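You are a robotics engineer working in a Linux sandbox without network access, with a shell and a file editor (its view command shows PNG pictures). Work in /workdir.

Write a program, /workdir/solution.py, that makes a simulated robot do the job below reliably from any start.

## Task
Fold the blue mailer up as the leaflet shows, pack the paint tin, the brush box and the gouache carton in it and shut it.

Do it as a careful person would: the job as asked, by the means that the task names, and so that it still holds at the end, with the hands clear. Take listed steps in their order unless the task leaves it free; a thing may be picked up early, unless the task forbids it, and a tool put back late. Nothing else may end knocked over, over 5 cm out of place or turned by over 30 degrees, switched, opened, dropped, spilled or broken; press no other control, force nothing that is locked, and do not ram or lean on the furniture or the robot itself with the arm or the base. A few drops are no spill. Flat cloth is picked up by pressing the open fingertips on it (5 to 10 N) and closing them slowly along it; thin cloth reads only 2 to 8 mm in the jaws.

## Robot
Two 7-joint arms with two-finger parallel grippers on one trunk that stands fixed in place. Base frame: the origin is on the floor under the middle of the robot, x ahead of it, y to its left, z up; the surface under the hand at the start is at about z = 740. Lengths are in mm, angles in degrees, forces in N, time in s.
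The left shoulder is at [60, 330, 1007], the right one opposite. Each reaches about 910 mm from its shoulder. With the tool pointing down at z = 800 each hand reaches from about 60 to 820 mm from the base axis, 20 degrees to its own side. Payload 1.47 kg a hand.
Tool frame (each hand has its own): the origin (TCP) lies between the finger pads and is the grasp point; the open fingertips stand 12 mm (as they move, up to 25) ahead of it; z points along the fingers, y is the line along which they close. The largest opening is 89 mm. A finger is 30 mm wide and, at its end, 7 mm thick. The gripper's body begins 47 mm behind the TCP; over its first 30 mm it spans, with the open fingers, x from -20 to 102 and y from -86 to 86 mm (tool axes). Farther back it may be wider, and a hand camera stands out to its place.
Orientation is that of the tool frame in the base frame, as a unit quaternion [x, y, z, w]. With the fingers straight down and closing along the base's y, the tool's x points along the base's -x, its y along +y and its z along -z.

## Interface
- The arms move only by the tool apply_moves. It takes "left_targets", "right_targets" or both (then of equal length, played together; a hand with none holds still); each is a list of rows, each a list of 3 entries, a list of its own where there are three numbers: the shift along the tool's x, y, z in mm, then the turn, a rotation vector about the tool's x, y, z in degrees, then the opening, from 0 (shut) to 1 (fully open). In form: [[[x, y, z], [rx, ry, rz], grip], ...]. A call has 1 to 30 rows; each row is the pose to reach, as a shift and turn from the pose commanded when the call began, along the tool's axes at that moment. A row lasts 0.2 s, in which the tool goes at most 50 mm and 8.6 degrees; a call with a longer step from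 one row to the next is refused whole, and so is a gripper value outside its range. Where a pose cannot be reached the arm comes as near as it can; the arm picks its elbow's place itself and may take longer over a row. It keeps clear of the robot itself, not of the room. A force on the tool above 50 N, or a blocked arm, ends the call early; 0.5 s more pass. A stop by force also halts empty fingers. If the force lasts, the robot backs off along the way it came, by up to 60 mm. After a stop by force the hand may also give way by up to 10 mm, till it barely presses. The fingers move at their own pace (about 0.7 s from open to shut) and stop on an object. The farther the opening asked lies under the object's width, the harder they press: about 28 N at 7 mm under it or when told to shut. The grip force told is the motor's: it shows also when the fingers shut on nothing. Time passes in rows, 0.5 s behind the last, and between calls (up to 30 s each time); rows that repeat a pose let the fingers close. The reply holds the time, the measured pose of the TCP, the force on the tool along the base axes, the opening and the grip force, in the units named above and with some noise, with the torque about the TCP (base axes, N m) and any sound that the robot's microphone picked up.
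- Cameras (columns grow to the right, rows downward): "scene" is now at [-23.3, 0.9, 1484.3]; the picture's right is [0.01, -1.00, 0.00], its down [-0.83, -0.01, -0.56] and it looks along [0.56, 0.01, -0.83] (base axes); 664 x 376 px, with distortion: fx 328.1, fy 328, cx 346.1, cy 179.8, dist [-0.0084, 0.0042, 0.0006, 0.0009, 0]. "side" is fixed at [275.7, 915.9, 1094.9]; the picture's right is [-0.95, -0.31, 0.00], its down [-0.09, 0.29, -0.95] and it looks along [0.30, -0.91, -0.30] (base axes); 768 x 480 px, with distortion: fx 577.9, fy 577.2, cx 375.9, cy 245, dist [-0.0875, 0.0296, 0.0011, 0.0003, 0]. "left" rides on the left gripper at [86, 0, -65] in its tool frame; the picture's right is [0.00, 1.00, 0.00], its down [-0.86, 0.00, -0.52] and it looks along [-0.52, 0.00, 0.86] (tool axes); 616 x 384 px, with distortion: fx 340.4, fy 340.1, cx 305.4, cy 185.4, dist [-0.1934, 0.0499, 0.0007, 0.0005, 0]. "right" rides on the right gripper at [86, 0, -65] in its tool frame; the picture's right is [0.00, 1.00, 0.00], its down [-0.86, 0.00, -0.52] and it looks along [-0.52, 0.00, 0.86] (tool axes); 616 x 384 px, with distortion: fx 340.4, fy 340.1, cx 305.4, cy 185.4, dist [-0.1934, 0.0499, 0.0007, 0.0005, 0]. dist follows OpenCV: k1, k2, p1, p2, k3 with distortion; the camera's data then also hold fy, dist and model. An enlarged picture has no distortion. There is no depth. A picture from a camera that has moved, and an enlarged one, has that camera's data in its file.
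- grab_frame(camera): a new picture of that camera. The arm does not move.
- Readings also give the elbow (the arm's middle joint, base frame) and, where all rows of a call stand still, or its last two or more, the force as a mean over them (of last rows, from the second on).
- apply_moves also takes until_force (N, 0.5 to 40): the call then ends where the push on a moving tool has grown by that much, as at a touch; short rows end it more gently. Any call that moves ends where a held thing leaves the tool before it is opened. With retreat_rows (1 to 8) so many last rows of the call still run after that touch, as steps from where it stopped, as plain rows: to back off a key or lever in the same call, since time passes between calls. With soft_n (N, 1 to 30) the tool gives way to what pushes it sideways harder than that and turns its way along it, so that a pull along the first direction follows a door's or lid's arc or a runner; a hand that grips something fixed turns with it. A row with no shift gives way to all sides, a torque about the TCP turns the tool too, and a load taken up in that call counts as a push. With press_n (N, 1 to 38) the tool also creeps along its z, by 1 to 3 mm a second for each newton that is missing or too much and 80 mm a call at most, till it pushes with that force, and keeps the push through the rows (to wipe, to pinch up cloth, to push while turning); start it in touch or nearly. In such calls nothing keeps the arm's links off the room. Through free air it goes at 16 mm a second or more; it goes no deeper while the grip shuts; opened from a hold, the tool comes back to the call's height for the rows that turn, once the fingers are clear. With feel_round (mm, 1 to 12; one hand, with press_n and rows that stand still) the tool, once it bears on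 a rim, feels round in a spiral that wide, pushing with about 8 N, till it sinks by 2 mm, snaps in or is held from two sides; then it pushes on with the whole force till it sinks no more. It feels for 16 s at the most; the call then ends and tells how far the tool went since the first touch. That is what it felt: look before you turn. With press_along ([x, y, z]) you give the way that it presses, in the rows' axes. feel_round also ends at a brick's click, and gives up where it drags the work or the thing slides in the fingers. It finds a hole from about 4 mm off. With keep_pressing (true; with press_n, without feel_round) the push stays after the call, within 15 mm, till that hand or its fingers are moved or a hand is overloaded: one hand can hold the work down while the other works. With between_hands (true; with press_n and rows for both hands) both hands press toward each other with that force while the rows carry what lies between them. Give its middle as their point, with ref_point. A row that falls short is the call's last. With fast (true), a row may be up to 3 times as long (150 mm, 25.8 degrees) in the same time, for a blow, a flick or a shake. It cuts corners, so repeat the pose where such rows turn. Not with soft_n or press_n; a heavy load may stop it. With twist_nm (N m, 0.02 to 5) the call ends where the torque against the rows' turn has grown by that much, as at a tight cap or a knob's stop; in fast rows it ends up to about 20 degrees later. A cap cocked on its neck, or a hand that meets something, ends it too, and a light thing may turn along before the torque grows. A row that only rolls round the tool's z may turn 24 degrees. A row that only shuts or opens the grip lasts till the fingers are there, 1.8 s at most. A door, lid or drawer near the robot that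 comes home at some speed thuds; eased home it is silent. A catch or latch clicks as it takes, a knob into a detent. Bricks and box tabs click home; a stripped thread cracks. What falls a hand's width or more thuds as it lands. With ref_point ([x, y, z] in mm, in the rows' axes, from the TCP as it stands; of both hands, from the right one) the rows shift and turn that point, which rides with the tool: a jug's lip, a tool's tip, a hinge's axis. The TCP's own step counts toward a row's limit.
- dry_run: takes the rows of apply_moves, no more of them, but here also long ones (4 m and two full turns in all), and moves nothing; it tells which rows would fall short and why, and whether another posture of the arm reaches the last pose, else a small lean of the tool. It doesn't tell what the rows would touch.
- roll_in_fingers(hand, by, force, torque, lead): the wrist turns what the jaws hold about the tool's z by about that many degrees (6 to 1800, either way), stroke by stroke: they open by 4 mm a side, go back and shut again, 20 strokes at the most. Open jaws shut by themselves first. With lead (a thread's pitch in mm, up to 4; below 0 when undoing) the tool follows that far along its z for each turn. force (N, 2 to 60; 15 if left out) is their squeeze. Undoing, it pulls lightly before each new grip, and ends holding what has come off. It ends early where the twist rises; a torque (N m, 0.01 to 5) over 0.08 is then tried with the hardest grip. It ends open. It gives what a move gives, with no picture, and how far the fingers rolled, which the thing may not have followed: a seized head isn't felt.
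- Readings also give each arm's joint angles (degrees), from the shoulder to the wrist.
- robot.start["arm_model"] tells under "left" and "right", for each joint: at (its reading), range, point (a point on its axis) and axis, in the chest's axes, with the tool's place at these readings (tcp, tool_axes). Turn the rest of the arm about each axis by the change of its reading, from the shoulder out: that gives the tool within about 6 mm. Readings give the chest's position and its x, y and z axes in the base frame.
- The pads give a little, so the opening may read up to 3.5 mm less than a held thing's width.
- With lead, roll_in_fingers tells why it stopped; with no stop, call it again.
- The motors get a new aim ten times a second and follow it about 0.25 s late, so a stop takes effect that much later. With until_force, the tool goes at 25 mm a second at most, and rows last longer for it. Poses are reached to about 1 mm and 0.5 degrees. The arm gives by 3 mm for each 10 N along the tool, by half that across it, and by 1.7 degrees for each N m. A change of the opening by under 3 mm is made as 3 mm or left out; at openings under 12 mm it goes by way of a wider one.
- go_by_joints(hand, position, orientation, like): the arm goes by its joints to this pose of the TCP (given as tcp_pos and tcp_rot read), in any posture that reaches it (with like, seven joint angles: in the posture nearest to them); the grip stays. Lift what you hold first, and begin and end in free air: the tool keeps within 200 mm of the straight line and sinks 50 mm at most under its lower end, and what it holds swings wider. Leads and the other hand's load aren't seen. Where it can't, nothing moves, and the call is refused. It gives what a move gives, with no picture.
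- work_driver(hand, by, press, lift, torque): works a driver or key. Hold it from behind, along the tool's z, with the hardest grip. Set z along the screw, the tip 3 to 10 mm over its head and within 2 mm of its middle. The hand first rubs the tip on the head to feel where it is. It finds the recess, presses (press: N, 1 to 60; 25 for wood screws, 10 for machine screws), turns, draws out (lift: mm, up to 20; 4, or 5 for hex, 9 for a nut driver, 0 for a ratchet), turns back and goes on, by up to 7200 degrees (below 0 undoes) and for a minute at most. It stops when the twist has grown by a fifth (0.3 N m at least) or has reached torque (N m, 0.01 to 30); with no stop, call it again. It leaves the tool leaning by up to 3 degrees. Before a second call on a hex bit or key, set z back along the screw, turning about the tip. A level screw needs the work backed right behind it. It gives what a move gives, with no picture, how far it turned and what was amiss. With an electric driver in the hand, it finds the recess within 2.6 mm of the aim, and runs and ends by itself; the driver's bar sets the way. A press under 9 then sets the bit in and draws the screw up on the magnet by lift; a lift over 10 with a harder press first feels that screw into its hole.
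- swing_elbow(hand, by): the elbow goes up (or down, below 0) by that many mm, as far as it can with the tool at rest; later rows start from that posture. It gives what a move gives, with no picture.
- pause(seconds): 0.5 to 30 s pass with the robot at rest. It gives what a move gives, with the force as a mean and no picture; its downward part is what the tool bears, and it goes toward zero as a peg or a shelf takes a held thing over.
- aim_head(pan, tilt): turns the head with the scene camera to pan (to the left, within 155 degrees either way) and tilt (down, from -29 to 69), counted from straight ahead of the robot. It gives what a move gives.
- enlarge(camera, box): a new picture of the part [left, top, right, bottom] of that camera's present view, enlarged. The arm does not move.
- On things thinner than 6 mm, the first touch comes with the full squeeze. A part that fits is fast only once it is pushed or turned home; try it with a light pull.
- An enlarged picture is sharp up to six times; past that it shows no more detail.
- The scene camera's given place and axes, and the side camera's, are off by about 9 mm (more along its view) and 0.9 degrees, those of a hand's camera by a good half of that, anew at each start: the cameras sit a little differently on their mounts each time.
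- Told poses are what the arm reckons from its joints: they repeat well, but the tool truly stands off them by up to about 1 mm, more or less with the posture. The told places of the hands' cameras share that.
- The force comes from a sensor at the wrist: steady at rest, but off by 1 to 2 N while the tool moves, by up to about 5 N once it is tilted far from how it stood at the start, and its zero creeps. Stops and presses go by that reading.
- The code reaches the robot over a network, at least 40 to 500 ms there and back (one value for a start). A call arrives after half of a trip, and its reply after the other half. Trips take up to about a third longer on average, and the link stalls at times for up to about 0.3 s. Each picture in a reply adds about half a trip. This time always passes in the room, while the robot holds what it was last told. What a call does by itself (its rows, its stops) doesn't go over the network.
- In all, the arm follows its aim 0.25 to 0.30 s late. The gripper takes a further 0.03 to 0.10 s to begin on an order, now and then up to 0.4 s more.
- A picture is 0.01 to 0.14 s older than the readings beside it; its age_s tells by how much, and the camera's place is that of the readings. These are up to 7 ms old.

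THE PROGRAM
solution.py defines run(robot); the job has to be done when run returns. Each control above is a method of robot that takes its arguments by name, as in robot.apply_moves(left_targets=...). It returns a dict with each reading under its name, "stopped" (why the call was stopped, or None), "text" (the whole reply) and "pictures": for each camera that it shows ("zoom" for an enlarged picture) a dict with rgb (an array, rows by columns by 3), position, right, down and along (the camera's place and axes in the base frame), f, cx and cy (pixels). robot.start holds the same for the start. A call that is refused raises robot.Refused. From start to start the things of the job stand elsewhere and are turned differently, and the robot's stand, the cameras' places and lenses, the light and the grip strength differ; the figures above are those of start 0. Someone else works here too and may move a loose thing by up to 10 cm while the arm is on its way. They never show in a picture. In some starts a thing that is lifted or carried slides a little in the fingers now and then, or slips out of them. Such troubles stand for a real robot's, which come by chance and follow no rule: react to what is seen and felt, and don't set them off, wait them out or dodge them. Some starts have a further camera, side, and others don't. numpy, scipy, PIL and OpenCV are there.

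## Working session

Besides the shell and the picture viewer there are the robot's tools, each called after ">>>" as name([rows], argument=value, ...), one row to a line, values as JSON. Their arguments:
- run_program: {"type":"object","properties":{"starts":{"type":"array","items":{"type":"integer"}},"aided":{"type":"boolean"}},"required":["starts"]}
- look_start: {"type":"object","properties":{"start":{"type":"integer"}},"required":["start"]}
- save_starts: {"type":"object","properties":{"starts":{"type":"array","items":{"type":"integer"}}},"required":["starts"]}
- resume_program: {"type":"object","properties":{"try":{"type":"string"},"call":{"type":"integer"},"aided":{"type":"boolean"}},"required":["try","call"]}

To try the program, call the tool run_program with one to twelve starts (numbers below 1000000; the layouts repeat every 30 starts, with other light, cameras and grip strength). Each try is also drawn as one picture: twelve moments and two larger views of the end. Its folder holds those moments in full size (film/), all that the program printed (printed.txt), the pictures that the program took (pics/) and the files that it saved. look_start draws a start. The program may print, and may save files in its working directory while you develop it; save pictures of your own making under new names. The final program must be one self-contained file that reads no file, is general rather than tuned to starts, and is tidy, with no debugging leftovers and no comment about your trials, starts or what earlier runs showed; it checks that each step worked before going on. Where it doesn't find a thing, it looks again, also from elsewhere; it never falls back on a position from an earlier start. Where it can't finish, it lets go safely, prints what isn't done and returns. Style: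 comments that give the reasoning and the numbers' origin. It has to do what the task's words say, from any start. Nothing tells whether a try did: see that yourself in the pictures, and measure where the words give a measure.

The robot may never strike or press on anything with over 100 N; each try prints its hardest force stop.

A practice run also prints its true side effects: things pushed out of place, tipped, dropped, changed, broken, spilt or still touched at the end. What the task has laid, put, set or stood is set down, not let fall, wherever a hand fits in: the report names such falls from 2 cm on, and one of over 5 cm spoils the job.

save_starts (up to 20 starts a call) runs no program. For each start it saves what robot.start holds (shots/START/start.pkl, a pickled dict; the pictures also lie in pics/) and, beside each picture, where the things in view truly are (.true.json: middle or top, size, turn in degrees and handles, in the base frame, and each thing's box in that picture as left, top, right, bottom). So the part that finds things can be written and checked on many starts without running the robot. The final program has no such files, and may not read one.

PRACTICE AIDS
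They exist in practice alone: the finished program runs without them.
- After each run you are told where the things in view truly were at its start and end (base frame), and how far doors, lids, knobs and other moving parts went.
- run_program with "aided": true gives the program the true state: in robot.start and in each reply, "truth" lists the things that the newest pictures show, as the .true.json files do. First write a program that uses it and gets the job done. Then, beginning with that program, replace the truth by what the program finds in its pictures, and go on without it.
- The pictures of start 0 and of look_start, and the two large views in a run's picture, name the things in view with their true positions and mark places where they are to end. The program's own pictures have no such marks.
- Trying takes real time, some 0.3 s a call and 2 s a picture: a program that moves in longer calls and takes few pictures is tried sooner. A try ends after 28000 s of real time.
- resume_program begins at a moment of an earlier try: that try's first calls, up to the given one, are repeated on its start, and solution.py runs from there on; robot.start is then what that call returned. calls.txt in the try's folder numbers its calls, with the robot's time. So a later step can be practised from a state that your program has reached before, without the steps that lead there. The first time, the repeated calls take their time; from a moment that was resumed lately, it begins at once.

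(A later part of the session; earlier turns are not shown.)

>>> run_program(starts=[170,171,172,173,174,175,176,179,187,189,196,197])

```text
start 170: the program ran to its end; ended at 859 s after 358 calls; force stops 0; side effects: none; picture: runs/115_start170/film.png
truly, at the start (base frame, mm): blue mailer middle [346.0, 109.0, 741.0], turned -120.0 degrees; paint tin middle [319.0, -327.0, 757.0], turned 87.0 degrees; blue mailer inside top [349.0, 107.0, 743.0], turned -120.0 degrees; brush box middle [397.0, -330.0, 757.0], turned 87.0 degrees; gouache carton middle [463.0, -333.0, 757.0], turned 87.0 degrees; blue mailer back wall middle [429.0, 61.0, 741.0], turned to -0.0 degrees (shut 90.0, open 0.0); blue mailer lid middle [511.0, 13.0, 741.0], turned to -0.0 degrees (shut 90.0, open 0.0); blue mailer right lid wing middle [452.0, -89.0, 741.0], turned to 0.0 degrees (shut 90.0, open 0.0); blue mailer right back ear middle [364.0, -49.0, 741.0], turned to 0.0 degrees (shut 90.0, open 0.0); blue mailer left lid wing middle [570.0, 115.0, 741.0], turned to 0.0 degrees (shut 90.0, open 0.0); blue mailer left back ear middle [492.0, 172.0, 741.0], turned to 0.0 degrees (shut 90.0, open 0.0); blue mailer tuck flap middle [589.0, -32.0, 741.0], turned to -0.0 degrees (shut 90.0, open 0.0); blue mailer right outer wall middle [277.0, -10.0, 741.0], turned to 0.0 degrees (shut 90.0, open 0.0); goods board middle [389.0, -330.0, 744.0], turned 87.0 degrees; blue mailer left outer wall middle [415.0, 228.0, 741.0], turned to 0.0 degrees (shut 90.0, open 0.0); blue mailer right wall top middle [258.0, -43.0, 741.0], turned to 0.0 degrees (shut 90.0, open 0.0)
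truly, at the end (base frame, mm): blue mailer middle [455.0, 140.0, 741.0], turned -94.0 degrees; paint tin middle [456.0, 138.0, 751.0], turned 86.0 degrees; blue mailer inside top [459.0, 139.0, 743.0], turned -94.0 degrees; brush box middle [457.0, 140.0, 767.0], turned 86.0 degrees; gouache carton middle [457.0, 141.0, 783.0], turned 86.0 degrees; goods board middle [389.0, -330.0, 744.0], turned 87.0 degrees; blue mailer left wall top middle [463.0, 239.0, 810.0], turned to 92.5 degrees (shut 90.0, open 0.0); blue mailer left front ear middle [428.0, 242.0, 775.0], turned to 89.5 degrees (shut 90.0, open 0.0); blue mailer left outer wall middle [463.0, 243.0, 776.0], turned to 89.6 degrees (shut 90.0, open 0.0); blue mailer left lid wing middle [463.0, 232.0, 782.0], turned to 89.2 degrees (shut 90.0, open 0.0); blue mailer left inner wall middle [462.0, 236.0, 776.0], turned to 86.9 degrees (shut 90.0, open 0.0); blue mailer left back ear middle [496.0, 237.0, 774.0], turned to 89.6 degrees (shut 90.0, open 0.0); blue mailer lid middle [456.0, 140.0, 808.0], turned to 91.1 degrees (shut 90.0, open 0.0); yellow painting smock middle [689.0, 682.0, 772.0], its own corners (two of the hem, then the upper outer ends) [[684.0, 761.0, 741.0], [693.0, 689.0, 741.0], [591.0, 633.0, 741.0], [766.0, 737.0, 741.0]], the middle of its top edge [667.0, 599.0, 745.0], 20% lying open; blue mailer right wall top middle [448.0, 40.0, 811.0], turned to 88.5 degrees (shut 90.0, open 0.0); blue mailer front wall middle [394.0, 144.0, 776.0], turned to 89.3 degrees (shut 90.0, open 0.0)
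truly, parts that move: blue mailer back wall turns from 90 (shut) to 0 (open) degrees: -0 at the start, -0 to 95.4 on the way, 91.1 at the end; blue mailer lid turns from 90 (shut) to 0 (open) degrees: -0 at the start, -93.2 to 91.1 on the way, 91.1 at the end; blue mailer right lid wing turns from 90 (shut) to 0 (open) degrees: 0 at the start, 0 to 172 on the way, 89.2 at the end; blue mailer right back ear turns from 90 (shut) to 0 (open) degrees: 0 at the start, -21.4 to 138.2 on the way, 89.5 at the end; blue mailer left lid wing turns from 90 (shut) to 0 (open) degrees: 0 at the start, -1.7 to 172 on the way, 89.2 at the end; blue mailer left back ear turns from 90 (shut) to 0 (open) degrees: 0 at the start, -43.9 to 137.8 on the way, 89.6 at the end; blue mailer tuck flap turns from 90 (shut) to 0 (open) degrees: -0 at the start, -1.3 to 119.7 on the way, 88.5 at the end; blue mailer right outer wall turns from 90 (shut) to 0 (open) degrees: 0 at the start, 0 to 90.3 on the way, 89.6 at the end
The mailer is folded, packed and shut.

start 171: the program ran to its end; ended at 759 s after 371 calls; force stops 0; side effects: none; picture: runs/115_start171/film.png
truly, at the start (base frame, mm): blue mailer middle [383.0, 99.0, 741.0], turned -80.0 degrees; paint tin middle [443.0, -277.0, 757.0], turned -15.0 degrees; blue mailer inside top [387.0, 100.0, 743.0], turned -80.0 degrees; brush box middle [423.0, -353.0, 757.0], turned -15.0 degrees; gouache carton middle [405.0, -417.0, 757.0], turned -15.0 degrees; goods board middle [425.0, -345.0, 744.0], turned -15.0 degrees; blue mailer front wall middle [289.0, 83.0, 741.0], turned to 0.0 degrees (shut 90.0, open 0.0); blue mailer right outer wall middle [406.0, -37.0, 741.0], turned to 0.0 degrees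 (shut 90.0, open 0.0); blue mailer back wall middle [478.0, 115.0, 741.0], turned to -0.0 degrees (shut 90.0, open 0.0); blue mailer right front ear middle [311.0, -43.0, 741.0], turned to -0.0 degrees (shut 90.0, open 0.0); blue mailer right back ear middle [498.0, -11.0, 741.0], turned to 0.0 degrees (shut 90.0, open 0.0); blue mailer right wall top middle [412.0, -74.0, 741.0], turned to 0.0 degrees (shut 90.0, open 0.0); blue mailer left outer wall middle [360.0, 235.0, 741.0], turned to 0.0 degrees (shut 90.0, open 0.0); blue mailer right inner wall middle [419.0, -111.0, 741.0], turned to 0.0 degrees (shut 90.0, open 0.0); blue mailer left front ear middle [268.0, 209.0, 741.0], turned to -0.0 degrees (shut 90.0, open 0.0); blue mailer left back ear middle [455.0, 241.0, 741.0], turned to 0.0 degrees (shut 90.0, open 0.0)
truly, at the end (base frame, mm): blue mailer middle [453.0, 142.0, 741.0], turned -95.0 degrees; paint tin middle [453.0, 142.0, 751.0], turned 85.0 degrees; blue mailer inside top [457.0, 142.0, 743.0], turned -95.0 degrees; brush box middle [454.0, 144.0, 767.0], turned 85.0 degrees; gouache carton middle [453.0, 142.0, 783.0], turned -95.0 degrees; goods board middle [425.0, -345.0, 744.0], turned -15.0 degrees; blue mailer left wall top middle [461.0, 242.0, 810.0], turned to 92.5 degrees (shut 90.0, open 0.0); blue mailer left front ear middle [427.0, 245.0, 775.0], turned to 89.5 degrees (shut 90.0, open 0.0); blue mailer left outer wall middle [461.0, 246.0, 776.0], turned to 89.6 degrees (shut 90.0, open 0.0); blue mailer left lid wing middle [461.0, 234.0, 782.0], turned to 89.2 degrees (shut 90.0, open 0.0); blue mailer left inner wall middle [461.0, 239.0, 776.0], turned to 86.9 degrees (shut 90.0, open 0.0); blue mailer left back ear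 middle [494.0, 240.0, 774.0], turned to 89.6 degrees (shut 90.0, open 0.0); blue mailer lid middle [453.0, 142.0, 808.0], turned to 91.1 degrees (shut 90.0, open 0.0); yellow painting smock middle [689.0, 682.0, 772.0], its own corners (two of the hem, then the upper outer ends) [[684.0, 761.0, 741.0], [694.0, 689.0, 741.0], [591.0, 633.0, 741.0], [766.0, 737.0, 741.0]], the middle of its top edge [667.0, 599.0, 745.0], 20% lying open; blue mailer front wall middle [391.0, 147.0, 776.0], turned to 89.3 degrees (shut 90.0, open 0.0); blue mailer tuck flap middle [394.0, 147.0, 775.0], turned to 88.5 degrees (shut 90.0, open 0.0)
truly, parts that move: blue mailer front wall turns from 90 (shut) to 0 (open) degrees: 0 at the start, 0 to 105.5 on the way, 89.3 at the end; blue mailer right outer wall turns from 90 (shut) to 0 (open) degrees: 0 at the start, 0 to 90.3 on the way, 89.6 at the end; blue mailer back wall turns from 90 (shut) to 0 (open) degrees: -0 at the start, -0 to 94.4 on the way, 91.1 at the end; blue mailer right front ear turns from 90 (shut) to 0 (open) degrees: -0 at the start, -0 to 135.4 on the way, 89.5 at the end; blue mailer right back ear turns from 90 (shut) to 0 (open) degrees: 0 at the start, -34.7 to 136.1 on the way, 89.5 at the end; blue mailer right wall top turns from 90 (shut) to 0 (open) degrees: 0 at the start, 0 to 90.7 on the way, 89.9 at the end; blue mailer left outer wall turns from 90 (shut) to 0 (open) degrees: 0 at the start, 0 to 90.3 on the way, 89.6 at the end; blue mailer right inner wall turns from 90 (shut) to 0 (open) degrees: 0 at the start, 0 to 113.8 on the way, 89.5 at the end
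Trouble in packing the brush box: the brush box is not where it seemed to be.
The mailer is folded, packed and shut.

start 172: the program ran to its end; ended at 865 s after 405 calls; force stops 0; side effects: none; picture: runs/115_start172/film.png
truly, at the start (base frame, mm): blue mailer middle [554.0, 262.0, 741.0], turned -114.0 degrees; paint tin middle [491.0, -127.0, 757.0], turned 52.0 degrees; blue mailer inside top [557.0, 260.0, 743.0], turned -114.0 degrees; brush box middle [553.0, -175.0, 757.0], turned 52.0 degrees; gouache carton middle [606.0, -216.0, 757.0], turned 52.0 degrees; blue mailer right outer wall middle [498.0, 135.0, 741.0], turned to 0.0 degrees (shut 90.0, open 0.0); blue mailer right front ear middle [416.0, 183.0, 741.0], turned to -0.0 degrees (shut 90.0, open 0.0); blue mailer front wall middle [466.0, 300.0, 741.0], turned to 0.0 degrees (shut 90.0, open 0.0); blue mailer right wall top middle [483.0, 100.0, 741.0], turned to 0.0 degrees (shut 90.0, open 0.0); blue mailer right inner wall middle [468.0, 66.0, 741.0], turned to 0.0 degrees (shut 90.0, open 0.0); blue mailer right back ear middle [589.0, 107.0, 741.0], turned to 0.0 degrees (shut 90.0, open 0.0); goods board middle [546.0, -170.0, 744.0], turned 52.0 degrees; blue mailer back wall middle [642.0, 223.0, 741.0], turned to -0.0 degrees (shut 90.0, open 0.0); blue mailer left front ear middle [518.0, 416.0, 741.0], turned to -0.0 degrees (shut 90.0, open 0.0); blue mailer left outer wall middle [609.0, 388.0, 741.0], turned to 0.0 degrees (shut 90.0, open 0.0); blue mailer right lid wing middle [681.0, 77.0, 741.0], turned to 0.0 degrees (shut 90.0, open 0.0)
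truly, at the end (base frame, mm): blue mailer middle [455.0, 138.0, 741.0], turned -94.0 degrees; paint tin middle [454.0, 137.0, 751.0], turned 86.0 degrees; blue mailer inside top [459.0, 137.0, 743.0], turned -94.0 degrees; brush box middle [455.0, 139.0, 767.0], turned 86.0 degrees; gouache carton middle [455.0, 138.0, 783.0], turned 86.0 degrees; blue mailer left wall top middle [462.0, 238.0, 810.0], turned to 91.7 degrees (shut 90.0, open 0.0); blue mailer left front ear middle [428.0, 240.0, 775.0], turned to 89.5 degrees (shut 90.0, open 0.0); goods board middle [546.0, -170.0, 744.0], turned 52.0 degrees; blue mailer left outer wall middle [462.0, 241.0, 776.0], turned to 89.6 degrees (shut 90.0, open 0.0); blue mailer left lid wing middle [462.0, 230.0, 782.0], turned to 89.2 degrees (shut 90.0, open 0.0); blue mailer left inner wall middle [462.0, 234.0, 776.0], turned to 87.7 degrees (shut 90.0, open 0.0); blue mailer left back ear middle [495.0, 235.0, 774.0], turned to 89.6 degrees (shut 90.0, open 0.0); blue mailer lid middle [455.0, 138.0, 808.0], turned to 91.1 degrees (shut 90.0, open 0.0); blue mailer right wall top middle [447.0, 38.0, 811.0], turned to 87.0 degrees (shut 90.0, open 0.0); blue mailer front wall middle [393.0, 142.0, 776.0], turned to 89.3 degrees (shut 90.0, open 0.0); blue mailer tuck flap middle [396.0, 142.0, 775.0], turned to 88.5 degrees (shut 90.0, open 0.0)
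truly, parts that move: blue mailer right outer wall turns from 90 (shut) to 0 (open) degrees: 0 at the start, 0 to 90.4 on the way, 89.6 at the end; blue mailer right front ear turns from 90 (shut) to 0 (open) degrees: -0 at the start, -0.2 to 139.2 on the way, 89.5 at the end; blue mailer front wall turns from 90 (shut) to 0 (open) degrees: 0 at the start, 0 to 105.1 on the way, 89.3 at the end; blue mailer right wall top turns from 90 (shut) to 0 (open) degrees: 0 at the start, 0 to 88.4 on the way, 87 at the end; blue mailer right inner wall turns from 90 (shut) to 0 (open) degrees: 0 at the start, 0 to 120.3 on the way, 92.4 at the end; blue mailer right back ear turns from 90 (shut) to 0 (open) degrees: 0 at the start, -9.7 to 140.3 on the way, 89.5 at the end; blue mailer back wall turns from 90 (shut) to 0 (open) degrees: -0 at the start, -0 to 92.5 on the way, 91.1 at the end; blue mailer left front ear turns from 90 (shut) to 0 (open) degrees: -0 at the start, -0 to 135.7 on the way, 89.5 at the end
Trouble in folding up the back wall: the right hand lost what it held.
The mailer is folded, packed and shut.

start 173: the program ran to its end; ended at 796 s after 380 calls; force stops 0; side effects: none; picture: runs/115_start173/film.png
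truly, at the start (base frame, mm): blue mailer middle [345.0, 241.0, 741.0], turned -103.0 degrees; paint tin middle [371.0, -191.0, 757.0], turned 69.0 degrees; blue mailer inside top [349.0, 240.0, 743.0], turned -103.0 degrees; brush box middle [443.0, -220.0, 757.0], turned 69.0 degrees; gouache carton middle [506.0, -244.0, 757.0], turned 69.0 degrees; blue mailer lid middle [531.0, 197.0, 741.0], turned to 0.0 degrees (shut 90.0, open 0.0); blue mailer left lid wing middle [558.0, 312.0, 741.0], turned to 0.0 degrees (shut 90.0, open 0.0); blue mailer tuck flap middle [619.0, 176.0, 741.0], turned to -0.0 degrees (shut 90.0, open 0.0); blue mailer back wall middle [439.0, 219.0, 741.0], turned to -0.0 degrees (shut 90.0, open 0.0); blue mailer left back ear middle [467.0, 343.0, 741.0], turned to 0.0 degrees (shut 90.0, open 0.0); goods board middle [436.0, -217.0, 744.0], turned 69.0 degrees; blue mailer right lid wing middle [504.0, 82.0, 741.0], turned to 0.0 degrees (shut 90.0, open 0.0); blue mailer right back ear middle [408.0, 95.0, 741.0], turned to 0.0 degrees (shut 90.0, open 0.0); mailer folding leaflet middle [845.0, 261.0, 873.0], turned -76.0 degrees; blue mailer left outer wall middle [377.0, 376.0, 741.0], turned to 0.0 degrees (shut 90.0, open 0.0); blue mailer left wall top middle [386.0, 412.0, 741.0], turned to 0.0 degrees (shut 90.0, open 0.0)
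truly, at the end (base frame, mm): blue mailer middle [458.0, 137.0, 741.0], turned -93.0 degrees; paint tin middle [459.0, 137.0, 751.0], turned 87.0 degrees; blue mailer inside top [462.0, 137.0, 743.0], turned -93.0 degrees; brush box middle [459.0, 138.0, 767.0], turned 87.0 degrees; gouache carton middle [460.0, 138.0, 783.0], turned 87.0 degrees; goods board middle [436.0, -217.0, 744.0], turned 69.0 degrees; blue mailer left wall top middle [464.0, 237.0, 810.0], turned to 91.4 degrees (shut 90.0, open 0.0); blue mailer left front ear middle [429.0, 239.0, 775.0], turned to 89.5 degrees (shut 90.0, open 0.0); blue mailer left outer wall middle [464.0, 241.0, 776.0], turned to 89.6 degrees (shut 90.0, open 0.0); blue mailer left lid wing middle [464.0, 230.0, 782.0], turned to 89.2 degrees (shut 90.0, open 0.0); blue mailer left inner wall middle [463.0, 234.0, 776.0], turned to 88.0 degrees (shut 90.0, open 0.0); blue mailer left back ear middle [497.0, 235.0, 774.0], turned to 89.6 degrees (shut 90.0, open 0.0); blue mailer lid middle [458.0, 137.0, 808.0], turned to 91.1 degrees (shut 90.0, open 0.0); blue mailer right wall top middle [452.0, 37.0, 811.0], turned to 88.0 degrees (shut 90.0, open 0.0); blue mailer front wall middle [396.0, 141.0, 776.0], turned to 89.3 degrees (shut 90.0, open 0.0); blue mailer tuck flap middle [399.0, 141.0, 775.0], turned to 88.5 degrees (shut 90.0, open 0.0)
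truly, parts that move: blue mailer lid turns from 90 (shut) to 0 (open) degrees: 0 at the start, -94.3 to 91.1 on the way, 91.1 at the end; blue mailer left lid wing turns from 90 (shut) to 0 (open) degrees: 0 at the start, -3.1 to 172 on the way, 89.2 at the end; blue mailer tuck flap turns from 90 (shut) to 0 (open) degrees: -0 at the start, -1.3 to 120.2 on the way, 88.5 at the end; blue mailer back wall turns from 90 (shut) to 0 (open) degrees: -0 at the start, -0 to 91.1 on the way, 91.1 at the end; blue mailer left back ear turns from 90 (shut) to 0 (open) degrees: 0 at the start, -57.3 to 137.2 on the way, 89.6 at the end; blue mailer right lid wing turns from 90 (shut) to 0 (open) degrees: 0 at the start, 0 to 172 on the way, 89.2 at the end; blue mailer right back ear turns from 90 (shut) to 0 (open) degrees: 0 at the start, -29.7 to 140.7 on the way, 89.5 at the end; blue mailer left outer wall turns from 90 (shut) to 0 (open) degrees: 0 at the start, 0 to 90.2 on the way, 89.6 at the end
The mailer is folded, packed and shut.

start 174: the program ran to its end; ended at 928 s after 384 calls; force stops 0; side effects: none; picture: runs/115_start174/film.png
truly, at the start (base frame, mm): blue mailer middle [391.0, 235.0, 741.0], turned -81.0 degrees; paint tin middle [578.0, -125.0, 757.0], turned -7.0 degrees; blue mailer inside top [395.0, 235.0, 743.0], turned -81.0 degrees; brush box middle [569.0, -202.0, 757.0], turned -7.0 degrees; gouache carton middle [561.0, -268.0, 757.0], turned -7.0 degrees; blue mailer back wall middle [487.0, 249.0, 741.0], turned to -0.0 degrees (shut 90.0, open 0.0); blue mailer left back ear middle [466.0, 375.0, 741.0], turned to 0.0 degrees (shut 90.0, open 0.0); blue mailer lid middle [580.0, 263.0, 741.0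], turned to -0.0 degrees (shut 90.0, open 0.0); blue mailer left outer wall middle [371.0, 371.0, 741.0], turned to 0.0 degrees (shut 90.0, open 0.0); blue mailer left lid wing middle [562.0, 380.0, 741.0], turned to 0.0 degrees (shut 90.0, open 0.0); goods board middle [570.0, -194.0, 744.0], turned -7.0 degrees; blue mailer right back ear middle [504.0, 123.0, 741.0], turned to 0.0 degrees (shut 90.0, open 0.0); blue mailer left wall top middle [365.0, 408.0, 741.0], turned to 0.0 degrees (shut 90.0, open 0.0); blue mailer front wall middle [297.0, 220.0, 741.0], turned to 0.0 degrees (shut 90.0, open 0.0); blue mailer right lid wing middle [598.0, 147.0, 741.0], turned to 0.0 degrees (shut 90.0, open 0.0); blue mailer right outer wall middle [412.0, 98.0, 741.0], turned to 0.0 degrees (shut 90.0, open 0.0)
truly, at the end (base frame, mm): blue mailer middle [458.0, 145.0, 741.0], turned -94.0 degrees; paint tin middle [458.0, 147.0, 751.0], turned -93.0 degrees; blue mailer inside top [462.0, 145.0, 743.0], turned -94.0 degrees; brush box middle [459.0, 147.0, 767.0], turned -93.0 degrees; gouache carton middle [459.0, 148.0, 783.0], turned 86.0 degrees; blue mailer left wall top middle [465.0, 245.0, 810.0], turned to 91.6 degrees (shut 90.0, open 0.0); blue mailer left front ear middle [431.0, 247.0, 775.0], turned to 89.5 degrees (shut 90.0, open 0.0); blue mailer left outer wall middle [465.0, 248.0, 776.0], turned to 89.6 degrees (shut 90.0, open 0.0); blue mailer left lid wing middle [465.0, 236.0, 782.0], turned to 90.6 degrees (shut 90.0, open 0.0); goods board middle [570.0, -194.0, 744.0], turned -7.0 degrees; blue mailer left inner wall middle [465.0, 241.0, 776.0], turned to 87.8 degrees (shut 90.0, open 0.0); blue mailer left back ear middle [498.0, 243.0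, 774.0], turned to 89.6 degrees (shut 90.0, open 0.0); blue mailer lid middle [459.0, 145.0, 808.0], turned to 91.1 degrees (shut 90.0, open 0.0); blue mailer front wall middle [396.0, 149.0, 776.0], turned to 89.3 degrees (shut 90.0, open 0.0); blue mailer tuck flap middle [399.0, 149.0, 775.0], turned to 88.5 degrees (shut 90.0, open 0.0); blue mailer right wall top middle [452.0, 45.0, 811.0], turned to 86.7 degrees (shut 90.0, open 0.0)
truly, parts that move: blue mailer back wall turns from 90 (shut) to 0 (open) degrees: -0 at the start, -0 to 100.3 on the way, 91.1 at the end; blue mailer left back ear turns from 90 (shut) to 0 (open) degrees: 0 at the start, -38.3 to 137.4 on the way, 89.6 at the end; blue mailer lid turns from 90 (shut) to 0 (open) degrees: -0 at the start, -93.8 to 91.1 on the way, 91.1 at the end; blue mailer left outer wall turns from 90 (shut) to 0 (open) degrees: 0 at the start, -0.1 to 90 on the way, 89.6 at the end; blue mailer left lid wing turns from 90 (shut) to 0 (open) degrees: 0 at the start, -1.9 to 172 on the way, 90.6 at the end; blue mailer right back ear turns from 90 (shut) to 0 (open) degrees: 0 at the start, -17.9 to 138.7 on the way, 89.5 at the end; blue mailer left wall top turns from 90 (shut) to 0 (open) degrees: 0 at the start, -0.1 to 98.1 on the way, 91.6 at the end; blue mailer front wall turns from 90 (shut) to 0 (open) degrees: 0 at the start, 0 to 103.3 on the way, 89.3 at the end
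The mailer is folded, packed and shut.

start 175: the program ran to its end; ended at 750 s after 370 calls; force stops 0; side effects: none; picture: runs/115_start175/film.png
truly, at the start (base frame, mm): blue mailer middle [468.0, 216.0, 741.0], turned -104.0 degrees; paint tin middle [607.0, -195.0, 757.0], turned -111.0 degrees; blue mailer inside top [471.0, 215.0, 743.0], turned -104.0 degrees; brush box middle [535.0, -166.0, 757.0], turned -111.0 degrees; gouache carton middle [472.0, -142.0, 757.0], turned -111.0 degrees; blue mailer back wall middle [561.0, 192.0, 741.0], turned to -0.0 degrees (shut 90.0, open 0.0); blue mailer front wall middle [375.0, 240.0, 741.0], turned to 0.0 degrees (shut 90.0, open 0.0); blue mailer left outer wall middle [502.0, 350.0, 741.0], turned to 0.0 degrees (shut 90.0, open 0.0); blue mailer left back ear middle [591.0, 316.0, 741.0], turned to 0.0 degrees (shut 90.0, open 0.0); blue mailer left front ear middle [408.0, 363.0, 741.0], turned to -0.0 degrees (shut 90.0, open 0.0); blue mailer left wall top middle [511.0, 386.0, 741.0], turned to 0.0 degrees (shut 90.0, open 0.0); blue mailer right outer wall middle [433.0, 82.0, 741.0], turned to 0.0 degrees (shut 90.0, open 0.0); blue mailer right back ear middle [528.0, 69.0, 741.0], turned to 0.0 degrees (shut 90.0, open 0.0); blue mailer right front ear middle [344.0, 116.0, 741.0], turned to -0.0 degrees (shut 90.0, open 0.0); blue mailer lid middle [652.0, 169.0, 741.0], turned to -0.0 degrees (shut 90.0, open 0.0); blue mailer left inner wall middle [521.0, 422.0, 741.0], turned to 0.0 degrees (shut 90.0, open 0.0)
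truly, at the end (base frame, mm): blue mailer middle [450.0, 139.0, 741.0], turned -94.0 degrees; paint tin middle [449.0, 139.0, 751.0], turned -94.0 degrees; blue mailer inside top [454.0, 139.0, 743.0], turned -94.0 degrees; brush box middle [450.0, 139.0, 767.0], turned -94.0 degrees; gouache carton middle [450.0, 140.0, 783.0], turned -94.0 degrees; blue mailer left wall top middle [458.0, 239.0, 810.0], turned to 92.5 degrees (shut 90.0, open 0.0); blue mailer left front ear middle [424.0, 241.0, 775.0], turned to 89.5 degrees (shut 90.0, open 0.0); goods board middle [542.0, -169.0, 744.0], turned -111.0 degrees; blue mailer left outer wall middle [458.0, 242.0, 776.0], turned to 89.6 degrees (shut 90.0, open 0.0); blue mailer left lid wing middle [458.0, 231.0, 782.0], turned to 89.2 degrees (shut 90.0, open 0.0); blue mailer left inner wall middle [458.0, 235.0, 776.0], turned to 86.9 degrees (shut 90.0, open 0.0); blue mailer left back ear middle [491.0, 236.0, 774.0], turned to 89.6 degrees (shut 90.0, open 0.0); blue mailer lid middle [451.0, 139.0, 808.0], turned to 91.1 degrees (shut 90.0, open 0.0); blue mailer right wall top middle [443.0, 39.0, 811.0], turned to 88.6 degrees (shut 90.0, open 0.0); blue mailer front wall middle [389.0, 144.0, 776.0], turned to 89.3 degrees (shut 90.0, open 0.0); blue mailer tuck flap middle [392.0, 144.0, 775.0], turned to 88.5 degrees (shut 90.0, open 0.0)
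truly, parts that move: blue mailer back wall turns from 90 (shut) to 0 (open) degrees: -0 at the start, -0 to 98.6 on the way, 91.1 at the end; blue mailer front wall turns from 90 (shut) to 0 (open) degrees: 0 at the start, 0 to 106 on the way, 89.3 at the end; blue mailer left outer wall turns from 90 (shut) to 0 (open) degrees: 0 at the start, 0 to 90.2 on the way, 89.6 at the end; blue mailer left back ear turns from 90 (shut) to 0 (open) degrees: 0 at the start, -59.5 to 138 on the way, 89.6 at the end; blue mailer left front ear turns from 90 (shut) to 0 (open) degrees: -0 at the start, -0 to 137.7 on the way, 89.5 at the end; blue mailer left wall top turns from 90 (shut) to 0 (open) degrees: 0 at the start, 0 to 98.1 on the way, 92.5 at the end; blue mailer right outer wall turns from 90 (shut) to 0 (open) degrees: 0 at the start, 0 to 90.3 on the way, 89.6 at the end; blue mailer right back ear turns from 90 (shut) to 0 (open) degrees: 0 at the start, -31.1 to 139.1 on the way, 89.5 at the end
The mailer is folded, packed and shut.

start 176: the program ran to its end; ended at 828 s after 383 calls; force stops 0; side effects: none; picture: runs/115_start176/film.png
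truly, at the start (base frame, mm): blue mailer middle [382.0, 194.0, 741.0], turned -82.0 degrees; paint tin middle [544.0, -235.0, 757.0], turned 91.0 degrees; blue mailer inside top [386.0, 195.0, 743.0], turned -82.0 degrees; brush box middle [622.0, -234.0, 757.0], turned 91.0 degrees; gouache carton middle [689.0, -233.0, 757.0], turned 91.0 degrees; goods board middle [614.0, -234.0, 744.0], turned 91.0 degrees; blue mailer back wall middle [477.0, 208.0, 741.0], turned to -0.0 degrees (shut 90.0, open 0.0); blue mailer right back ear middle [493.0, 81.0, 741.0], turned to 0.0 degrees (shut 90.0, open 0.0); blue mailer right outer wall middle [401.0, 58.0, 741.0], turned to 0.0 degrees (shut 90.0, open 0.0); blue mailer right wall top middle [406.0, 20.0, 741.0], turned to 0.0 degrees (shut 90.0, open 0.0); blue mailer right lid wing middle [587.0, 104.0, 741.0], turned to 0.0 degrees (shut 90.0, open 0.0); blue mailer lid middle [570.0, 221.0, 741.0], turned to -0.0 degrees (shut 90.0, open 0.0); blue mailer front wall middle [287.0, 181.0, 741.0], turned to 0.0 degrees (shut 90.0, open 0.0); blue mailer right inner wall middle [411.0, -17.0, 741.0], turned to 0.0 degrees (shut 90.0, open 0.0); blue mailer right front ear middle [306.0, 55.0, 741.0], turned to -0.0 degrees (shut 90.0, open 0.0); blue mailer left back ear middle [458.0, 334.0, 741.0], turned to 0.0 degrees (shut 90.0, open 0.0)
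truly, at the end (base frame, mm): blue mailer middle [455.0, 138.0, 741.0], turned -94.0 degrees; paint tin middle [454.0, 138.0, 751.0], turned 86.0 degrees; blue mailer inside top [459.0, 137.0, 743.0], turned -94.0 degrees; brush box middle [456.0, 139.0, 767.0], turned 87.0 degrees; gouache carton middle [455.0, 139.0, 783.0], turned 86.0 degrees; blue mailer left wall top middle [462.0, 238.0, 810.0], turned to 92.8 degrees (shut 90.0, open 0.0); blue mailer left front ear middle [427.0, 240.0, 775.0], turned to 89.5 degrees (shut 90.0, open 0.0); blue mailer left outer wall middle [462.0, 241.0, 776.0], turned to 89.6 degrees (shut 90.0, open 0.0); blue mailer left lid wing middle [462.0, 230.0, 782.0], turned to 89.2 degrees (shut 90.0, open 0.0); blue mailer left inner wall middle [461.0, 234.0, 776.0], turned to 86.6 degrees (shut 90.0, open 0.0); goods board middle [614.0, -234.0, 744.0], turned 91.0 degrees; blue mailer left back ear middle [495.0, 235.0, 774.0], turned to 89.6 degrees (shut 90.0, open 0.0); blue mailer lid middle [455.0, 138.0, 808.0], turned to 91.1 degrees (shut 90.0, open 0.0); blue mailer right wall top middle [448.0, 38.0, 811.0], turned to 89.9 degrees (shut 90.0, open 0.0); blue mailer front wall middle [393.0, 142.0, 776.0], turned to 89.3 degrees (shut 90.0, open 0.0); blue mailer tuck flap middle [396.0, 142.0, 775.0], turned to 88.5 degrees (shut 90.0, open 0.0)
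truly, parts that move: blue mailer back wall turns from 90 (shut) to 0 (open) degrees: -0 at the start, -0 to 91.8 on the way, 91.1 at the end; blue mailer right back ear turns from 90 (shut) to 0 (open) degrees: 0 at the start, -30.3 to 139.9 on the way, 89.5 at the end; blue mailer right outer wall turns from 90 (shut) to 0 (open) degrees: 0 at the start, 0 to 90.3 on the way, 89.6 at the end; blue mailer right wall top turns from 90 (shut) to 0 (open) degrees: 0 at the start, -0.1 to 91.3 on the way, 89.9 at the end; blue mailer right lid wing turns from 90 (shut) to 0 (open) degrees: 0 at the start, 0 to 172 on the way, 89.2 at the end; blue mailer lid turns from 90 (shut) to 0 (open) degrees: -0 at the start, -93.7 to 91.1 on the way, 91.1 at the end; blue mailer front wall turns from 90 (shut) to 0 (open) degrees: 0 at the start, 0 to 105.1 on the way, 89.3 at the end; blue mailer right inner wall turns from 90 (shut) to 0 (open) degrees: 0 at the start, 0 to 111.1 on the way, 89.5 at the end
The mailer is folded, packed and shut.

start 179: the program ran to its end; ended at 742 s after 366 calls; force stops 0; side effects: none; picture: runs/115_start179/film.png
truly, at the start (base frame, mm): blue mailer middle [496.0, 196.0, 741.0], turned -43.0 degrees; paint tin middle [592.0, -233.0, 757.0], turned -171.0 degrees; blue mailer inside top [499.0, 199.0, 743.0], turned -43.0 degrees; brush box middle [580.0, -155.0, 757.0], turned -171.0 degrees; gouache carton middle [569.0, -89.0, 757.0], turned -171.0 degrees; goods board middle [581.0, -163.0, 744.0], turned -171.0 degrees; blue mailer left outer wall middle [395.0, 289.0, 741.0], turned to 0.0 degrees (shut 90.0, open 0.0); blue mailer left wall top middle [367.0, 315.0, 741.0], turned to 0.0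 degrees (shut 90.0, open 0.0); blue mailer left front ear middle [338.0, 213.0, 741.0], turned to -0.0 degrees (shut 90.0, open 0.0); blue mailer left back ear middle [467.0, 352.0, 741.0], turned to 0.0 degrees (shut 90.0, open 0.0); blue mailer front wall middle [431.0, 125.0, 741.0], turned to 0.0 degrees (shut 90.0, open 0.0); blue mailer back wall middle [562.0, 266.0, 741.0], turned to -0.0 degrees (shut 90.0, open 0.0); blue mailer left inner wall middle [340.0, 340.0, 741.0], turned to 0.0 degrees (shut 90.0, open 0.0); blue mailer left lid wing middle [539.0, 416.0, 741.0], turned to 0.0 degrees (shut 90.0, open 0.0); blue mailer lid middle [626.0, 336.0, 741.0], turned to 0.0 degrees (shut 90.0, open 0.0); blue mailer right outer wall middle [598.0, 102.0, 741.0], turned to 0.0 degrees (shut 90.0, open 0.0)
truly, at the end (base frame, mm): blue mailer middle [456.0, 135.0, 741.0], turned -94.0 degrees; paint tin middle [454.0, 135.0, 751.0], turned -94.0 degrees; blue mailer inside top [460.0, 135.0, 743.0], turned -94.0 degrees; brush box middle [456.0, 137.0, 767.0], turned -94.0 degrees; gouache carton middle [455.0, 136.0, 783.0], turned -94.0 degrees; blue mailer left wall top middle [463.0, 235.0, 810.0], turned to 91.5 degrees (shut 90.0, open 0.0); blue mailer left front ear middle [428.0, 238.0, 775.0], turned to 89.5 degrees (shut 90.0, open 0.0); blue mailer left outer wall middle [463.0, 239.0, 776.0], turned to 89.6 degrees (shut 90.0, open 0.0); blue mailer left lid wing middle [463.0, 228.0, 782.0], turned to 89.2 degrees (shut 90.0, open 0.0); blue mailer left inner wall middle [462.0, 232.0, 776.0], turned to 87.9 degrees (shut 90.0, open 0.0); blue mailer left back ear middle [496.0, 233.0, 774.0], turned to 89.6 degrees (shut 90.0, open 0.0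); goods board middle [581.0, -163.0, 744.0], turned -171.0 degrees; blue mailer right wall top middle [450.0, 35.0, 811.0], turned to 88.3 degrees (shut 90.0, open 0.0); blue mailer lid middle [456.0, 135.0, 808.0], turned to 91.1 degrees (shut 90.0, open 0.0); blue mailer front wall middle [394.0, 139.0, 776.0], turned to 89.3 degrees (shut 90.0, open 0.0); blue mailer tuck flap middle [397.0, 139.0, 775.0], turned to 88.5 degrees (shut 90.0, open 0.0)
truly, parts that move: blue mailer left outer wall turns from 90 (shut) to 0 (open) degrees: 0 at the start, -0.4 to 90 on the way, 89.6 at the end; blue mailer left wall top turns from 90 (shut) to 0 (open) degrees: 0 at the start, 0 to 98.1 on the way, 91.5 at the end; blue mailer left front ear turns from 90 (shut) to 0 (open) degrees: -0 at the start, -0 to 133.9 on the way, 89.5 at the end; blue mailer left back ear turns from 90 (shut) to 0 (open) degrees: 0 at the start, -25.2 to 138.8 on the way, 89.6 at the end; blue mailer front wall turns from 90 (shut) to 0 (open) degrees: 0 at the start, 0 to 106.5 on the way, 89.3 at the end; blue mailer back wall turns from 90 (shut) to 0 (open) degrees: -0 at the start, -0 to 91.1 on the way, 91.1 at the end; blue mailer left inner wall turns from 90 (shut) to 0 (open) degrees: 0 at the start, 0 to 108.6 on the way, 87.9 at the end; blue mailer left lid wing turns from 90 (shut) to 0 (open) degrees: 0 at the start, -4.1 to 172 on the way, 89.2 at the end
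The mailer is folded, packed and shut.

start 187: the program ran to its end; ended at 777 s after 362 calls; force stops 0; side effects: none; picture: runs/115_start187/film.png
truly, at the start (base frame, mm): blue mailer middle [516.0, 285.0, 741.0], turned -71.0 degrees; paint tin middle [470.0, -146.0, 757.0], turned 8.0 degrees; blue mailer inside top [520.0, 286.0, 743.0], turned -71.0 degrees; brush box middle [481.0, -223.0, 757.0], turned 8.0 degrees; gouache carton middle [490.0, -289.0, 757.0], turned 8.0 degrees; goods board middle [480.0, -215.0, 744.0], turned 8.0 degrees; blue mailer right front ear middle [469.0, 133.0, 741.0], turned to -0.0 degrees (shut 90.0, open 0.0); blue mailer front wall middle [425.0, 253.0, 741.0], turned to 0.0 degrees (shut 90.0, open 0.0); blue mailer right outer wall middle [561.0, 155.0, 741.0], turned to 0.0 degrees (shut 90.0, open 0.0); blue mailer right wall top middle [574.0, 119.0, 741.0], turned to 0.0 degrees (shut 90.0, open 0.0); blue mailer right inner wall middle [586.0, 84.0, 741.0], turned to 0.0 degrees (shut 90.0, open 0.0); blue mailer left front ear middle [384.0, 374.0, 741.0], turned to -0.0 degrees (shut 90.0, open 0.0); blue mailer right back ear middle [647.0, 196.0, 741.0], turned to 0.0 degrees (shut 90.0, open 0.0); blue mailer back wall middle [607.0, 317.0, 741.0], turned to -0.0 degrees (shut 90.0, open 0.0); blue mailer left outer wall middle [470.0, 415.0, 741.0], turned to 0.0 degrees (shut 90.0, open 0.0); blue mailer left wall top middle [458.0, 451.0, 741.0], turned to 0.0 degrees (shut 90.0, open 0.0)
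truly, at the end (base frame, mm): blue mailer middle [452.0, 137.0, 741.0], turned -96.0 degrees; paint tin middle [451.0, 137.0, 751.0], turned 84.0 degrees; blue mailer inside top [456.0, 137.0, 743.0], turned -96.0 degrees; brush box middle [453.0, 137.0, 767.0], turned 84.0 degrees; gouache carton middle [452.0, 137.0, 783.0], turned 84.0 degrees; goods board middle [480.0, -215.0, 744.0], turned 8.0 degrees; blue mailer left wall top middle [463.0, 237.0, 810.0], turned to 92.6 degrees (shut 90.0, open 0.0); blue mailer left front ear middle [428.0, 240.0, 775.0], turned to 89.5 degrees (shut 90.0, open 0.0); blue mailer left outer wall middle [463.0, 240.0, 776.0], turned to 89.6 degrees (shut 90.0, open 0.0); blue mailer left lid wing middle [463.0, 229.0, 782.0], turned to 89.2 degrees (shut 90.0, open 0.0); blue mailer left inner wall middle [462.0, 233.0, 776.0], turned to 86.8 degrees (shut 90.0, open 0.0); blue mailer left back ear middle [496.0, 233.0, 774.0], turned to 89.6 degrees (shut 90.0, open 0.0); blue mailer lid middle [452.0, 137.0, 808.0], turned to 91.1 degrees (shut 90.0, open 0.0); blue mailer right wall top middle [442.0, 38.0, 811.0], turned to 87.5 degrees (shut 90.0, open 0.0); blue mailer front wall middle [391.0, 144.0, 776.0], turned to 89.3 degrees (shut 90.0, open 0.0); blue mailer tuck flap middle [394.0, 143.0, 775.0], turned to 88.5 degrees (shut 90.0, open 0.0)
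truly, parts that move: blue mailer right front ear turns from 90 (shut) to 0 (open) degrees: -0 at the start, -0.2 to 140.3 on the way, 89.5 at the end; blue mailer front wall turns from 90 (shut) to 0 (open) degrees: 0 at the start, 0 to 104 on the way, 89.3 at the end; blue mailer right outer wall turns from 90 (shut) to 0 (open) degrees: 0 at the start, 0 to 90.3 on the way, 89.6 at the end; blue mailer right wall top turns from 90 (shut) to 0 (open) degrees: 0 at the start, 0 to 88.2 on the way, 87.5 at the end; blue mailer right inner wall turns from 90 (shut) to 0 (open) degrees: 0 at the start, 0 to 110.7 on the way, 91.9 at the end; blue mailer left front ear turns from 90 (shut) to 0 (open) degrees: -0 at the start, -0 to 139.8 on the way, 89.5 at the end; blue mailer right back ear turns from 90 (shut) to 0 (open) degrees: 0 at the start, -34.6 to 139 on the way, 89.5 at the end; blue mailer back wall turns from 90 (shut) to 0 (open) degrees: -0 at the start, -0 to 97.9 on the way, 91.1 at the end
The mailer is folded, packed and shut.

start 189: the program ran to its end; ended at 813 s after 363 calls; force stops 0; side effects: none; picture: runs/115_start189/film.png
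truly, at the start (base frame, mm): blue mailer middle [527.0, 219.0, 741.0], turned -64.0 degrees; paint tin middle [665.0, -163.0, 757.0], turned -29.0 degrees; blue mailer inside top [530.0, 221.0, 743.0], turned -64.0 degrees; brush box middle [627.0, -231.0, 757.0], turned -29.0 degrees; gouache carton middle [594.0, -289.0, 757.0], turned -29.0 degrees; blue mailer front wall middle [441.0, 177.0, 741.0], turned to 0.0 degrees (shut 90.0, open 0.0); blue mailer right front ear middle [499.0, 63.0, 741.0], turned to -0.0 degrees (shut 90.0, open 0.0); goods board middle [631.0, -224.0, 744.0], turned -29.0 degrees; blue mailer left front ear middle [385.0, 291.0, 741.0], turned to -0.0 degrees (shut 90.0, open 0.0); blue mailer right outer wall middle [588.0, 96.0, 741.0], turned to 0.0 degrees (shut 90.0, open 0.0); blue mailer left outer wall middle [465.0, 343.0, 741.0], turned to 0.0 degrees (shut 90.0, open 0.0); blue mailer right wall top middle [605.0, 62.0, 741.0], turned to 0.0 degrees (shut 90.0, open 0.0); blue mailer back wall middle [613.0, 262.0, 741.0], turned to -0.0 degrees (shut 90.0, open 0.0); blue mailer left wall top middle [448.0, 377.0, 741.0], turned to 0.0 degrees (shut 90.0, open 0.0); blue mailer right inner wall middle [621.0, 28.0, 741.0], turned to 0.0 degrees (shut 90.0, open 0.0); blue mailer right back ear middle [668.0, 147.0, 741.0], turned to 0.0 degrees (shut 90.0, open 0.0)
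truly, at the end (base frame, mm): blue mailer middle [455.0, 139.0, 741.0], turned -94.0 degrees; paint tin middle [454.0, 140.0, 751.0], turned -94.0 degrees; blue mailer inside top [459.0, 139.0, 743.0], turned -94.0 degrees; brush box middle [454.0, 141.0, 767.0], turned -94.0 degrees; gouache carton middle [454.0, 138.0, 783.0], turned -94.0 degrees; blue mailer left wall top middle [462.0, 239.0, 810.0], turned to 92.6 degrees (shut 90.0, open 0.0); blue mailer left front ear middle [428.0, 242.0, 775.0], turned to 89.5 degrees (shut 90.0, open 0.0); blue mailer left outer wall middle [462.0, 242.0, 776.0], turned to 89.6 degrees (shut 90.0, open 0.0); blue mailer left lid wing middle [462.0, 231.0, 782.0], turned to 90.0 degrees (shut 90.0, open 0.0); blue mailer left inner wall middle [462.0, 235.0, 776.0], turned to 86.8 degrees (shut 90.0, open 0.0); blue mailer left back ear middle [495.0, 237.0, 774.0], turned to 89.6 degrees (shut 90.0, open 0.0); goods board middle [631.0, -224.0, 744.0], turned -29.0 degrees; blue mailer lid middle [455.0, 139.0, 808.0], turned to 91.1 degrees (shut 90.0, open 0.0); blue mailer right wall top middle [448.0, 39.0, 811.0], turned to 89.7 degrees (shut 90.0, open 0.0); blue mailer front wall middle [393.0, 144.0, 776.0], turned to 89.3 degrees (shut 90.0, open 0.0); blue mailer tuck flap middle [396.0, 143.0, 775.0], turned to 88.5 degrees (shut 90.0, open 0.0)
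truly, parts that move: blue mailer front wall turns from 90 (shut) to 0 (open) degrees: 0 at the start, 0 to 106 on the way, 89.3 at the end; blue mailer right front ear turns from 90 (shut) to 0 (open) degrees: -0 at the start, -0 to 136.5 on the way, 89.5 at the end; blue mailer left front ear turns from 90 (shut) to 0 (open) degrees: -0 at the start, -0 to 138.4 on the way, 89.5 at the end; blue mailer right outer wall turns from 90 (shut) to 0 (open) degrees: 0 at the start, 0 to 90.4 on the way, 89.6 at the end; blue mailer left outer wall turns from 90 (shut) to 0 (open) degrees: 0 at the start, -0.1 to 90.2 on the way, 89.6 at the end; blue mailer right wall top turns from 90 (shut) to 0 (open) degrees: 0 at the start, 0 to 90.9 on the way, 89.7 at the end; blue mailer back wall turns from 90 (shut) to 0 (open) degrees: -0 at the start, -0 to 91.1 on the way, 91.1 at the end; blue mailer left wall top turns from 90 (shut) to 0 (open) degrees: 0 at the start, 0 to 98.1 on the way, 92.6 at the end
The mailer is folded, packed and shut.

start 196: the program ran to its end; ended at 807 s after 385 calls; force stops 0; side effects: none; picture: runs/115_start196/film.png
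truly, at the start (base frame, mm): blue mailer middle [452.0, 117.0, 741.0], turned -150.0 degrees; paint tin middle [398.0, -225.0, 757.0], turned 7.0 degrees; blue mailer inside top [454.0, 113.0, 743.0], turned -150.0 degrees; brush box middle [407.0, -302.0, 757.0], turned 7.0 degrees; gouache carton middle [415.0, -369.0, 757.0], turned 7.0 degrees; goods board middle [406.0, -294.0, 744.0], turned 7.0 degrees; blue mailer back wall middle [500.0, 33.0, 741.0], turned to -0.0 degrees (shut 90.0, open 0.0); blue mailer right back ear middle [388.0, -29.0, 741.0], turned to 0.0 degrees (shut 90.0, open 0.0); blue mailer right outer wall middle [332.0, 48.0, 741.0], turned to 0.0 degrees (shut 90.0, open 0.0); blue mailer lid middle [546.0, -49.0, 741.0], turned to 0.0 degrees (shut 90.0, open 0.0); blue mailer right lid wing middle [444.0, -107.0, 741.0], turned to 0.0 degrees (shut 90.0, open 0.0); blue mailer left back ear middle [610.0, 98.0, 741.0], turned to 0.0 degrees (shut 90.0, open 0.0); blue mailer front wall middle [405.0, 200.0, 741.0], turned to 0.0 degrees (shut 90.0, open 0.0); blue mailer right wall top middle [299.0, 30.0, 741.0], turned to 0.0 degrees (shut 90.0, open 0.0); blue mailer tuck flap middle [591.0, -128.0, 741.0], turned to -0.0 degrees (shut 90.0, open 0.0); blue mailer left outer wall middle [572.0, 185.0, 741.0], turned to 0.0 degrees (shut 90.0, open 0.0)
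truly, at the end (base frame, mm): blue mailer middle [456.0, 140.0, 741.0], turned -94.0 degrees; paint tin middle [455.0, 139.0, 751.0], turned 86.0 degrees; blue mailer inside top [460.0, 139.0, 743.0], turned -94.0 degrees; brush box middle [456.0, 142.0, 767.0], turned 86.0 degrees; gouache carton middle [456.0, 141.0, 783.0], turned 86.0 degrees; goods board middle [406.0, -294.0, 744.0], turned 7.0 degrees; blue mailer left wall top middle [463.0, 240.0, 810.0], turned to 92.9 degrees (shut 90.0, open 0.0); blue mailer left front ear middle [429.0, 242.0, 775.0], turned to 89.5 degrees (shut 90.0, open 0.0); blue mailer left outer wall middle [463.0, 243.0, 776.0], turned to 89.6 degrees (shut 90.0, open 0.0); blue mailer left lid wing middle [463.0, 232.0, 782.0], turned to 89.2 degrees (shut 90.0, open 0.0); blue mailer left inner wall middle [463.0, 236.0, 776.0], turned to 86.5 degrees (shut 90.0, open 0.0); blue mailer left back ear middle [496.0, 237.0, 774.0], turned to 89.6 degrees (shut 90.0, open 0.0); blue mailer lid middle [457.0, 140.0, 808.0], turned to 91.1 degrees (shut 90.0, open 0.0); blue mailer right wall top middle [450.0, 40.0, 811.0], turned to 87.2 degrees (shut 90.0, open 0.0); blue mailer front wall middle [395.0, 144.0, 776.0], turned to 89.3 degrees (shut 90.0, open 0.0); blue mailer tuck flap middle [398.0, 144.0, 775.0], turned to 88.5 degrees (shut 90.0, open 0.0)
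truly, parts that move: blue mailer back wall turns from 90 (shut) to 0 (open) degrees: -0 at the start, -0 to 91.1 on the way, 91.1 at the end; blue mailer right back ear turns from 90 (shut) to 0 (open) degrees: 0 at the start, -11.1 to 140.9 on the way, 89.5 at the end; blue mailer right outer wall turns from 90 (shut) to 0 (open) degrees: 0 at the start, 0 to 90.4 on the way, 89.6 at the end; blue mailer lid turns from 90 (shut) to 0 (open) degrees: 0 at the start, -93.7 to 91.1 on the way, 91.1 at the end; blue mailer right lid wing turns from 90 (shut) to 0 (open) degrees: 0 at the start, 0 to 172 on the way, 89.2 at the end; blue mailer left back ear turns from 90 (shut) to 0 (open) degrees: 0 at the start, -26.6 to 140.3 on the way, 89.6 at the end; blue mailer front wall turns from 90 (shut) to 0 (open) degrees: 0 at the start, 0 to 106.2 on the way, 89.3 at the end; blue mailer right wall top turns from 90 (shut) to 0 (open) degrees: 0 at the start, 0 to 90.9 on the way, 87.2 at the end
Trouble in packing the brush box: the brush box is not where it seemed to be.
The mailer is folded, packed and shut.

start 197: the program ran to its end; ended at 791 s after 359 calls; force stops 0; side effects: none; picture: runs/115_start197/film.png
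truly, at the start (base frame, mm): blue mailer middle [405.0, 244.0, 741.0], turned -82.0 degrees; paint tin middle [563.0, -178.0, 757.0], turned -78.0 degrees; blue mailer inside top [409.0, 245.0, 743.0], turned -82.0 degrees; brush box middle [487.0, -194.0, 757.0], turned -78.0 degrees; gouache carton middle [421.0, -208.0, 757.0], turned -78.0 degrees; blue mailer back wall middle [500.0, 257.0, 741.0], turned to -0.0 degrees (shut 90.0, open 0.0); goods board middle [495.0, -193.0, 744.0], turned -78.0 degrees; blue mailer left back ear middle [482.0, 383.0, 741.0], turned to 0.0 degrees (shut 90.0, open 0.0); blue mailer lid middle [593.0, 269.0, 741.0], turned to 0.0 degrees (shut 90.0, open 0.0); blue mailer left outer wall middle [386.0, 381.0, 741.0], turned to 0.0 degrees (shut 90.0, open 0.0); blue mailer right back ear middle [515.0, 130.0, 741.0], turned to 0.0 degrees (shut 90.0, open 0.0); blue mailer front wall middle [310.0, 232.0, 741.0], turned to 0.0 degrees (shut 90.0, open 0.0); blue mailer right outer wall middle [423.0, 108.0, 741.0], turned to 0.0 degrees (shut 90.0, open 0.0); blue mailer left lid wing middle [578.0, 386.0, 741.0], turned to 0.0 degrees (shut 90.0, open 0.0); blue mailer left wall top middle [381.0, 419.0, 741.0], turned to 0.0 degrees (shut 90.0, open 0.0); blue mailer left front ear middle [294.0, 358.0, 741.0], turned to -0.0 degrees (shut 90.0, open 0.0)
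truly, at the end (base frame, mm): blue mailer middle [453.0, 139.0, 741.0], turned -94.0 degrees; paint tin middle [453.0, 139.0, 751.0], turned -94.0 degrees; blue mailer inside top [457.0, 138.0, 743.0], turned -94.0 degrees; brush box middle [454.0, 141.0, 767.0], turned -94.0 degrees; gouache carton middle [453.0, 141.0, 783.0], turned -94.0 degrees; goods board middle [495.0, -193.0, 744.0], turned -78.0 degrees; blue mailer left wall top middle [460.0, 239.0, 810.0], turned to 93.1 degrees (shut 90.0, open 0.0); blue mailer left front ear middle [426.0, 241.0, 775.0], turned to 89.5 degrees (shut 90.0, open 0.0); blue mailer left outer wall middle [461.0, 242.0, 776.0], turned to 89.6 degrees (shut 90.0, open 0.0); blue mailer left lid wing middle [461.0, 231.0, 782.0], turned to 89.2 degrees (shut 90.0, open 0.0); blue mailer left inner wall middle [460.0, 235.0, 776.0], turned to 86.3 degrees (shut 90.0, open 0.0); blue mailer left back ear middle [494.0, 236.0, 774.0], turned to 89.6 degrees (shut 90.0, open 0.0); blue mailer lid middle [453.0, 139.0, 808.0], turned to 91.1 degrees (shut 90.0, open 0.0); blue mailer right wall top middle [446.0, 39.0, 811.0], turned to 87.8 degrees (shut 90.0, open 0.0); blue mailer front wall middle [391.0, 143.0, 776.0], turned to 89.3 degrees (shut 90.0, open 0.0); blue mailer tuck flap middle [394.0, 143.0, 775.0], turned to 88.5 degrees (shut 90.0, open 0.0)
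truly, parts that move: blue mailer back wall turns from 90 (shut) to 0 (open) degrees: -0 at the start, -0 to 102.4 on the way, 91.1 at the end; blue mailer left back ear turns from 90 (shut) to 0 (open) degrees: 0 at the start, -59.9 to 139.6 on the way, 89.6 at the end; blue mailer lid turns from 90 (shut) to 0 (open) degrees: 0 at the start, -93.5 to 91.1 on the way, 91.1 at the end; blue mailer left outer wall turns from 90 (shut) to 0 (open) degrees: 0 at the start, 0 to 90.1 on the way, 89.6 at the end; blue mailer right back ear turns from 90 (shut) to 0 (open) degrees: 0 at the start, -31.9 to 138.8 on the way, 89.5 at the end; blue mailer front wall turns from 90 (shut) to 0 (open) degrees: 0 at the start, 0 to 105.1 on the way, 89.3 at the end; blue mailer right outer wall turns from 90 (shut) to 0 (open) degrees: 0 at the start, 0 to 90.3 on the way, 89.6 at the end; blue mailer left lid wing turns from 90 (shut) to 0 (open) degrees: 0 at the start, -1 to 172 on the way, 89.2 at the end
The mailer is folded, packed and shut.
```

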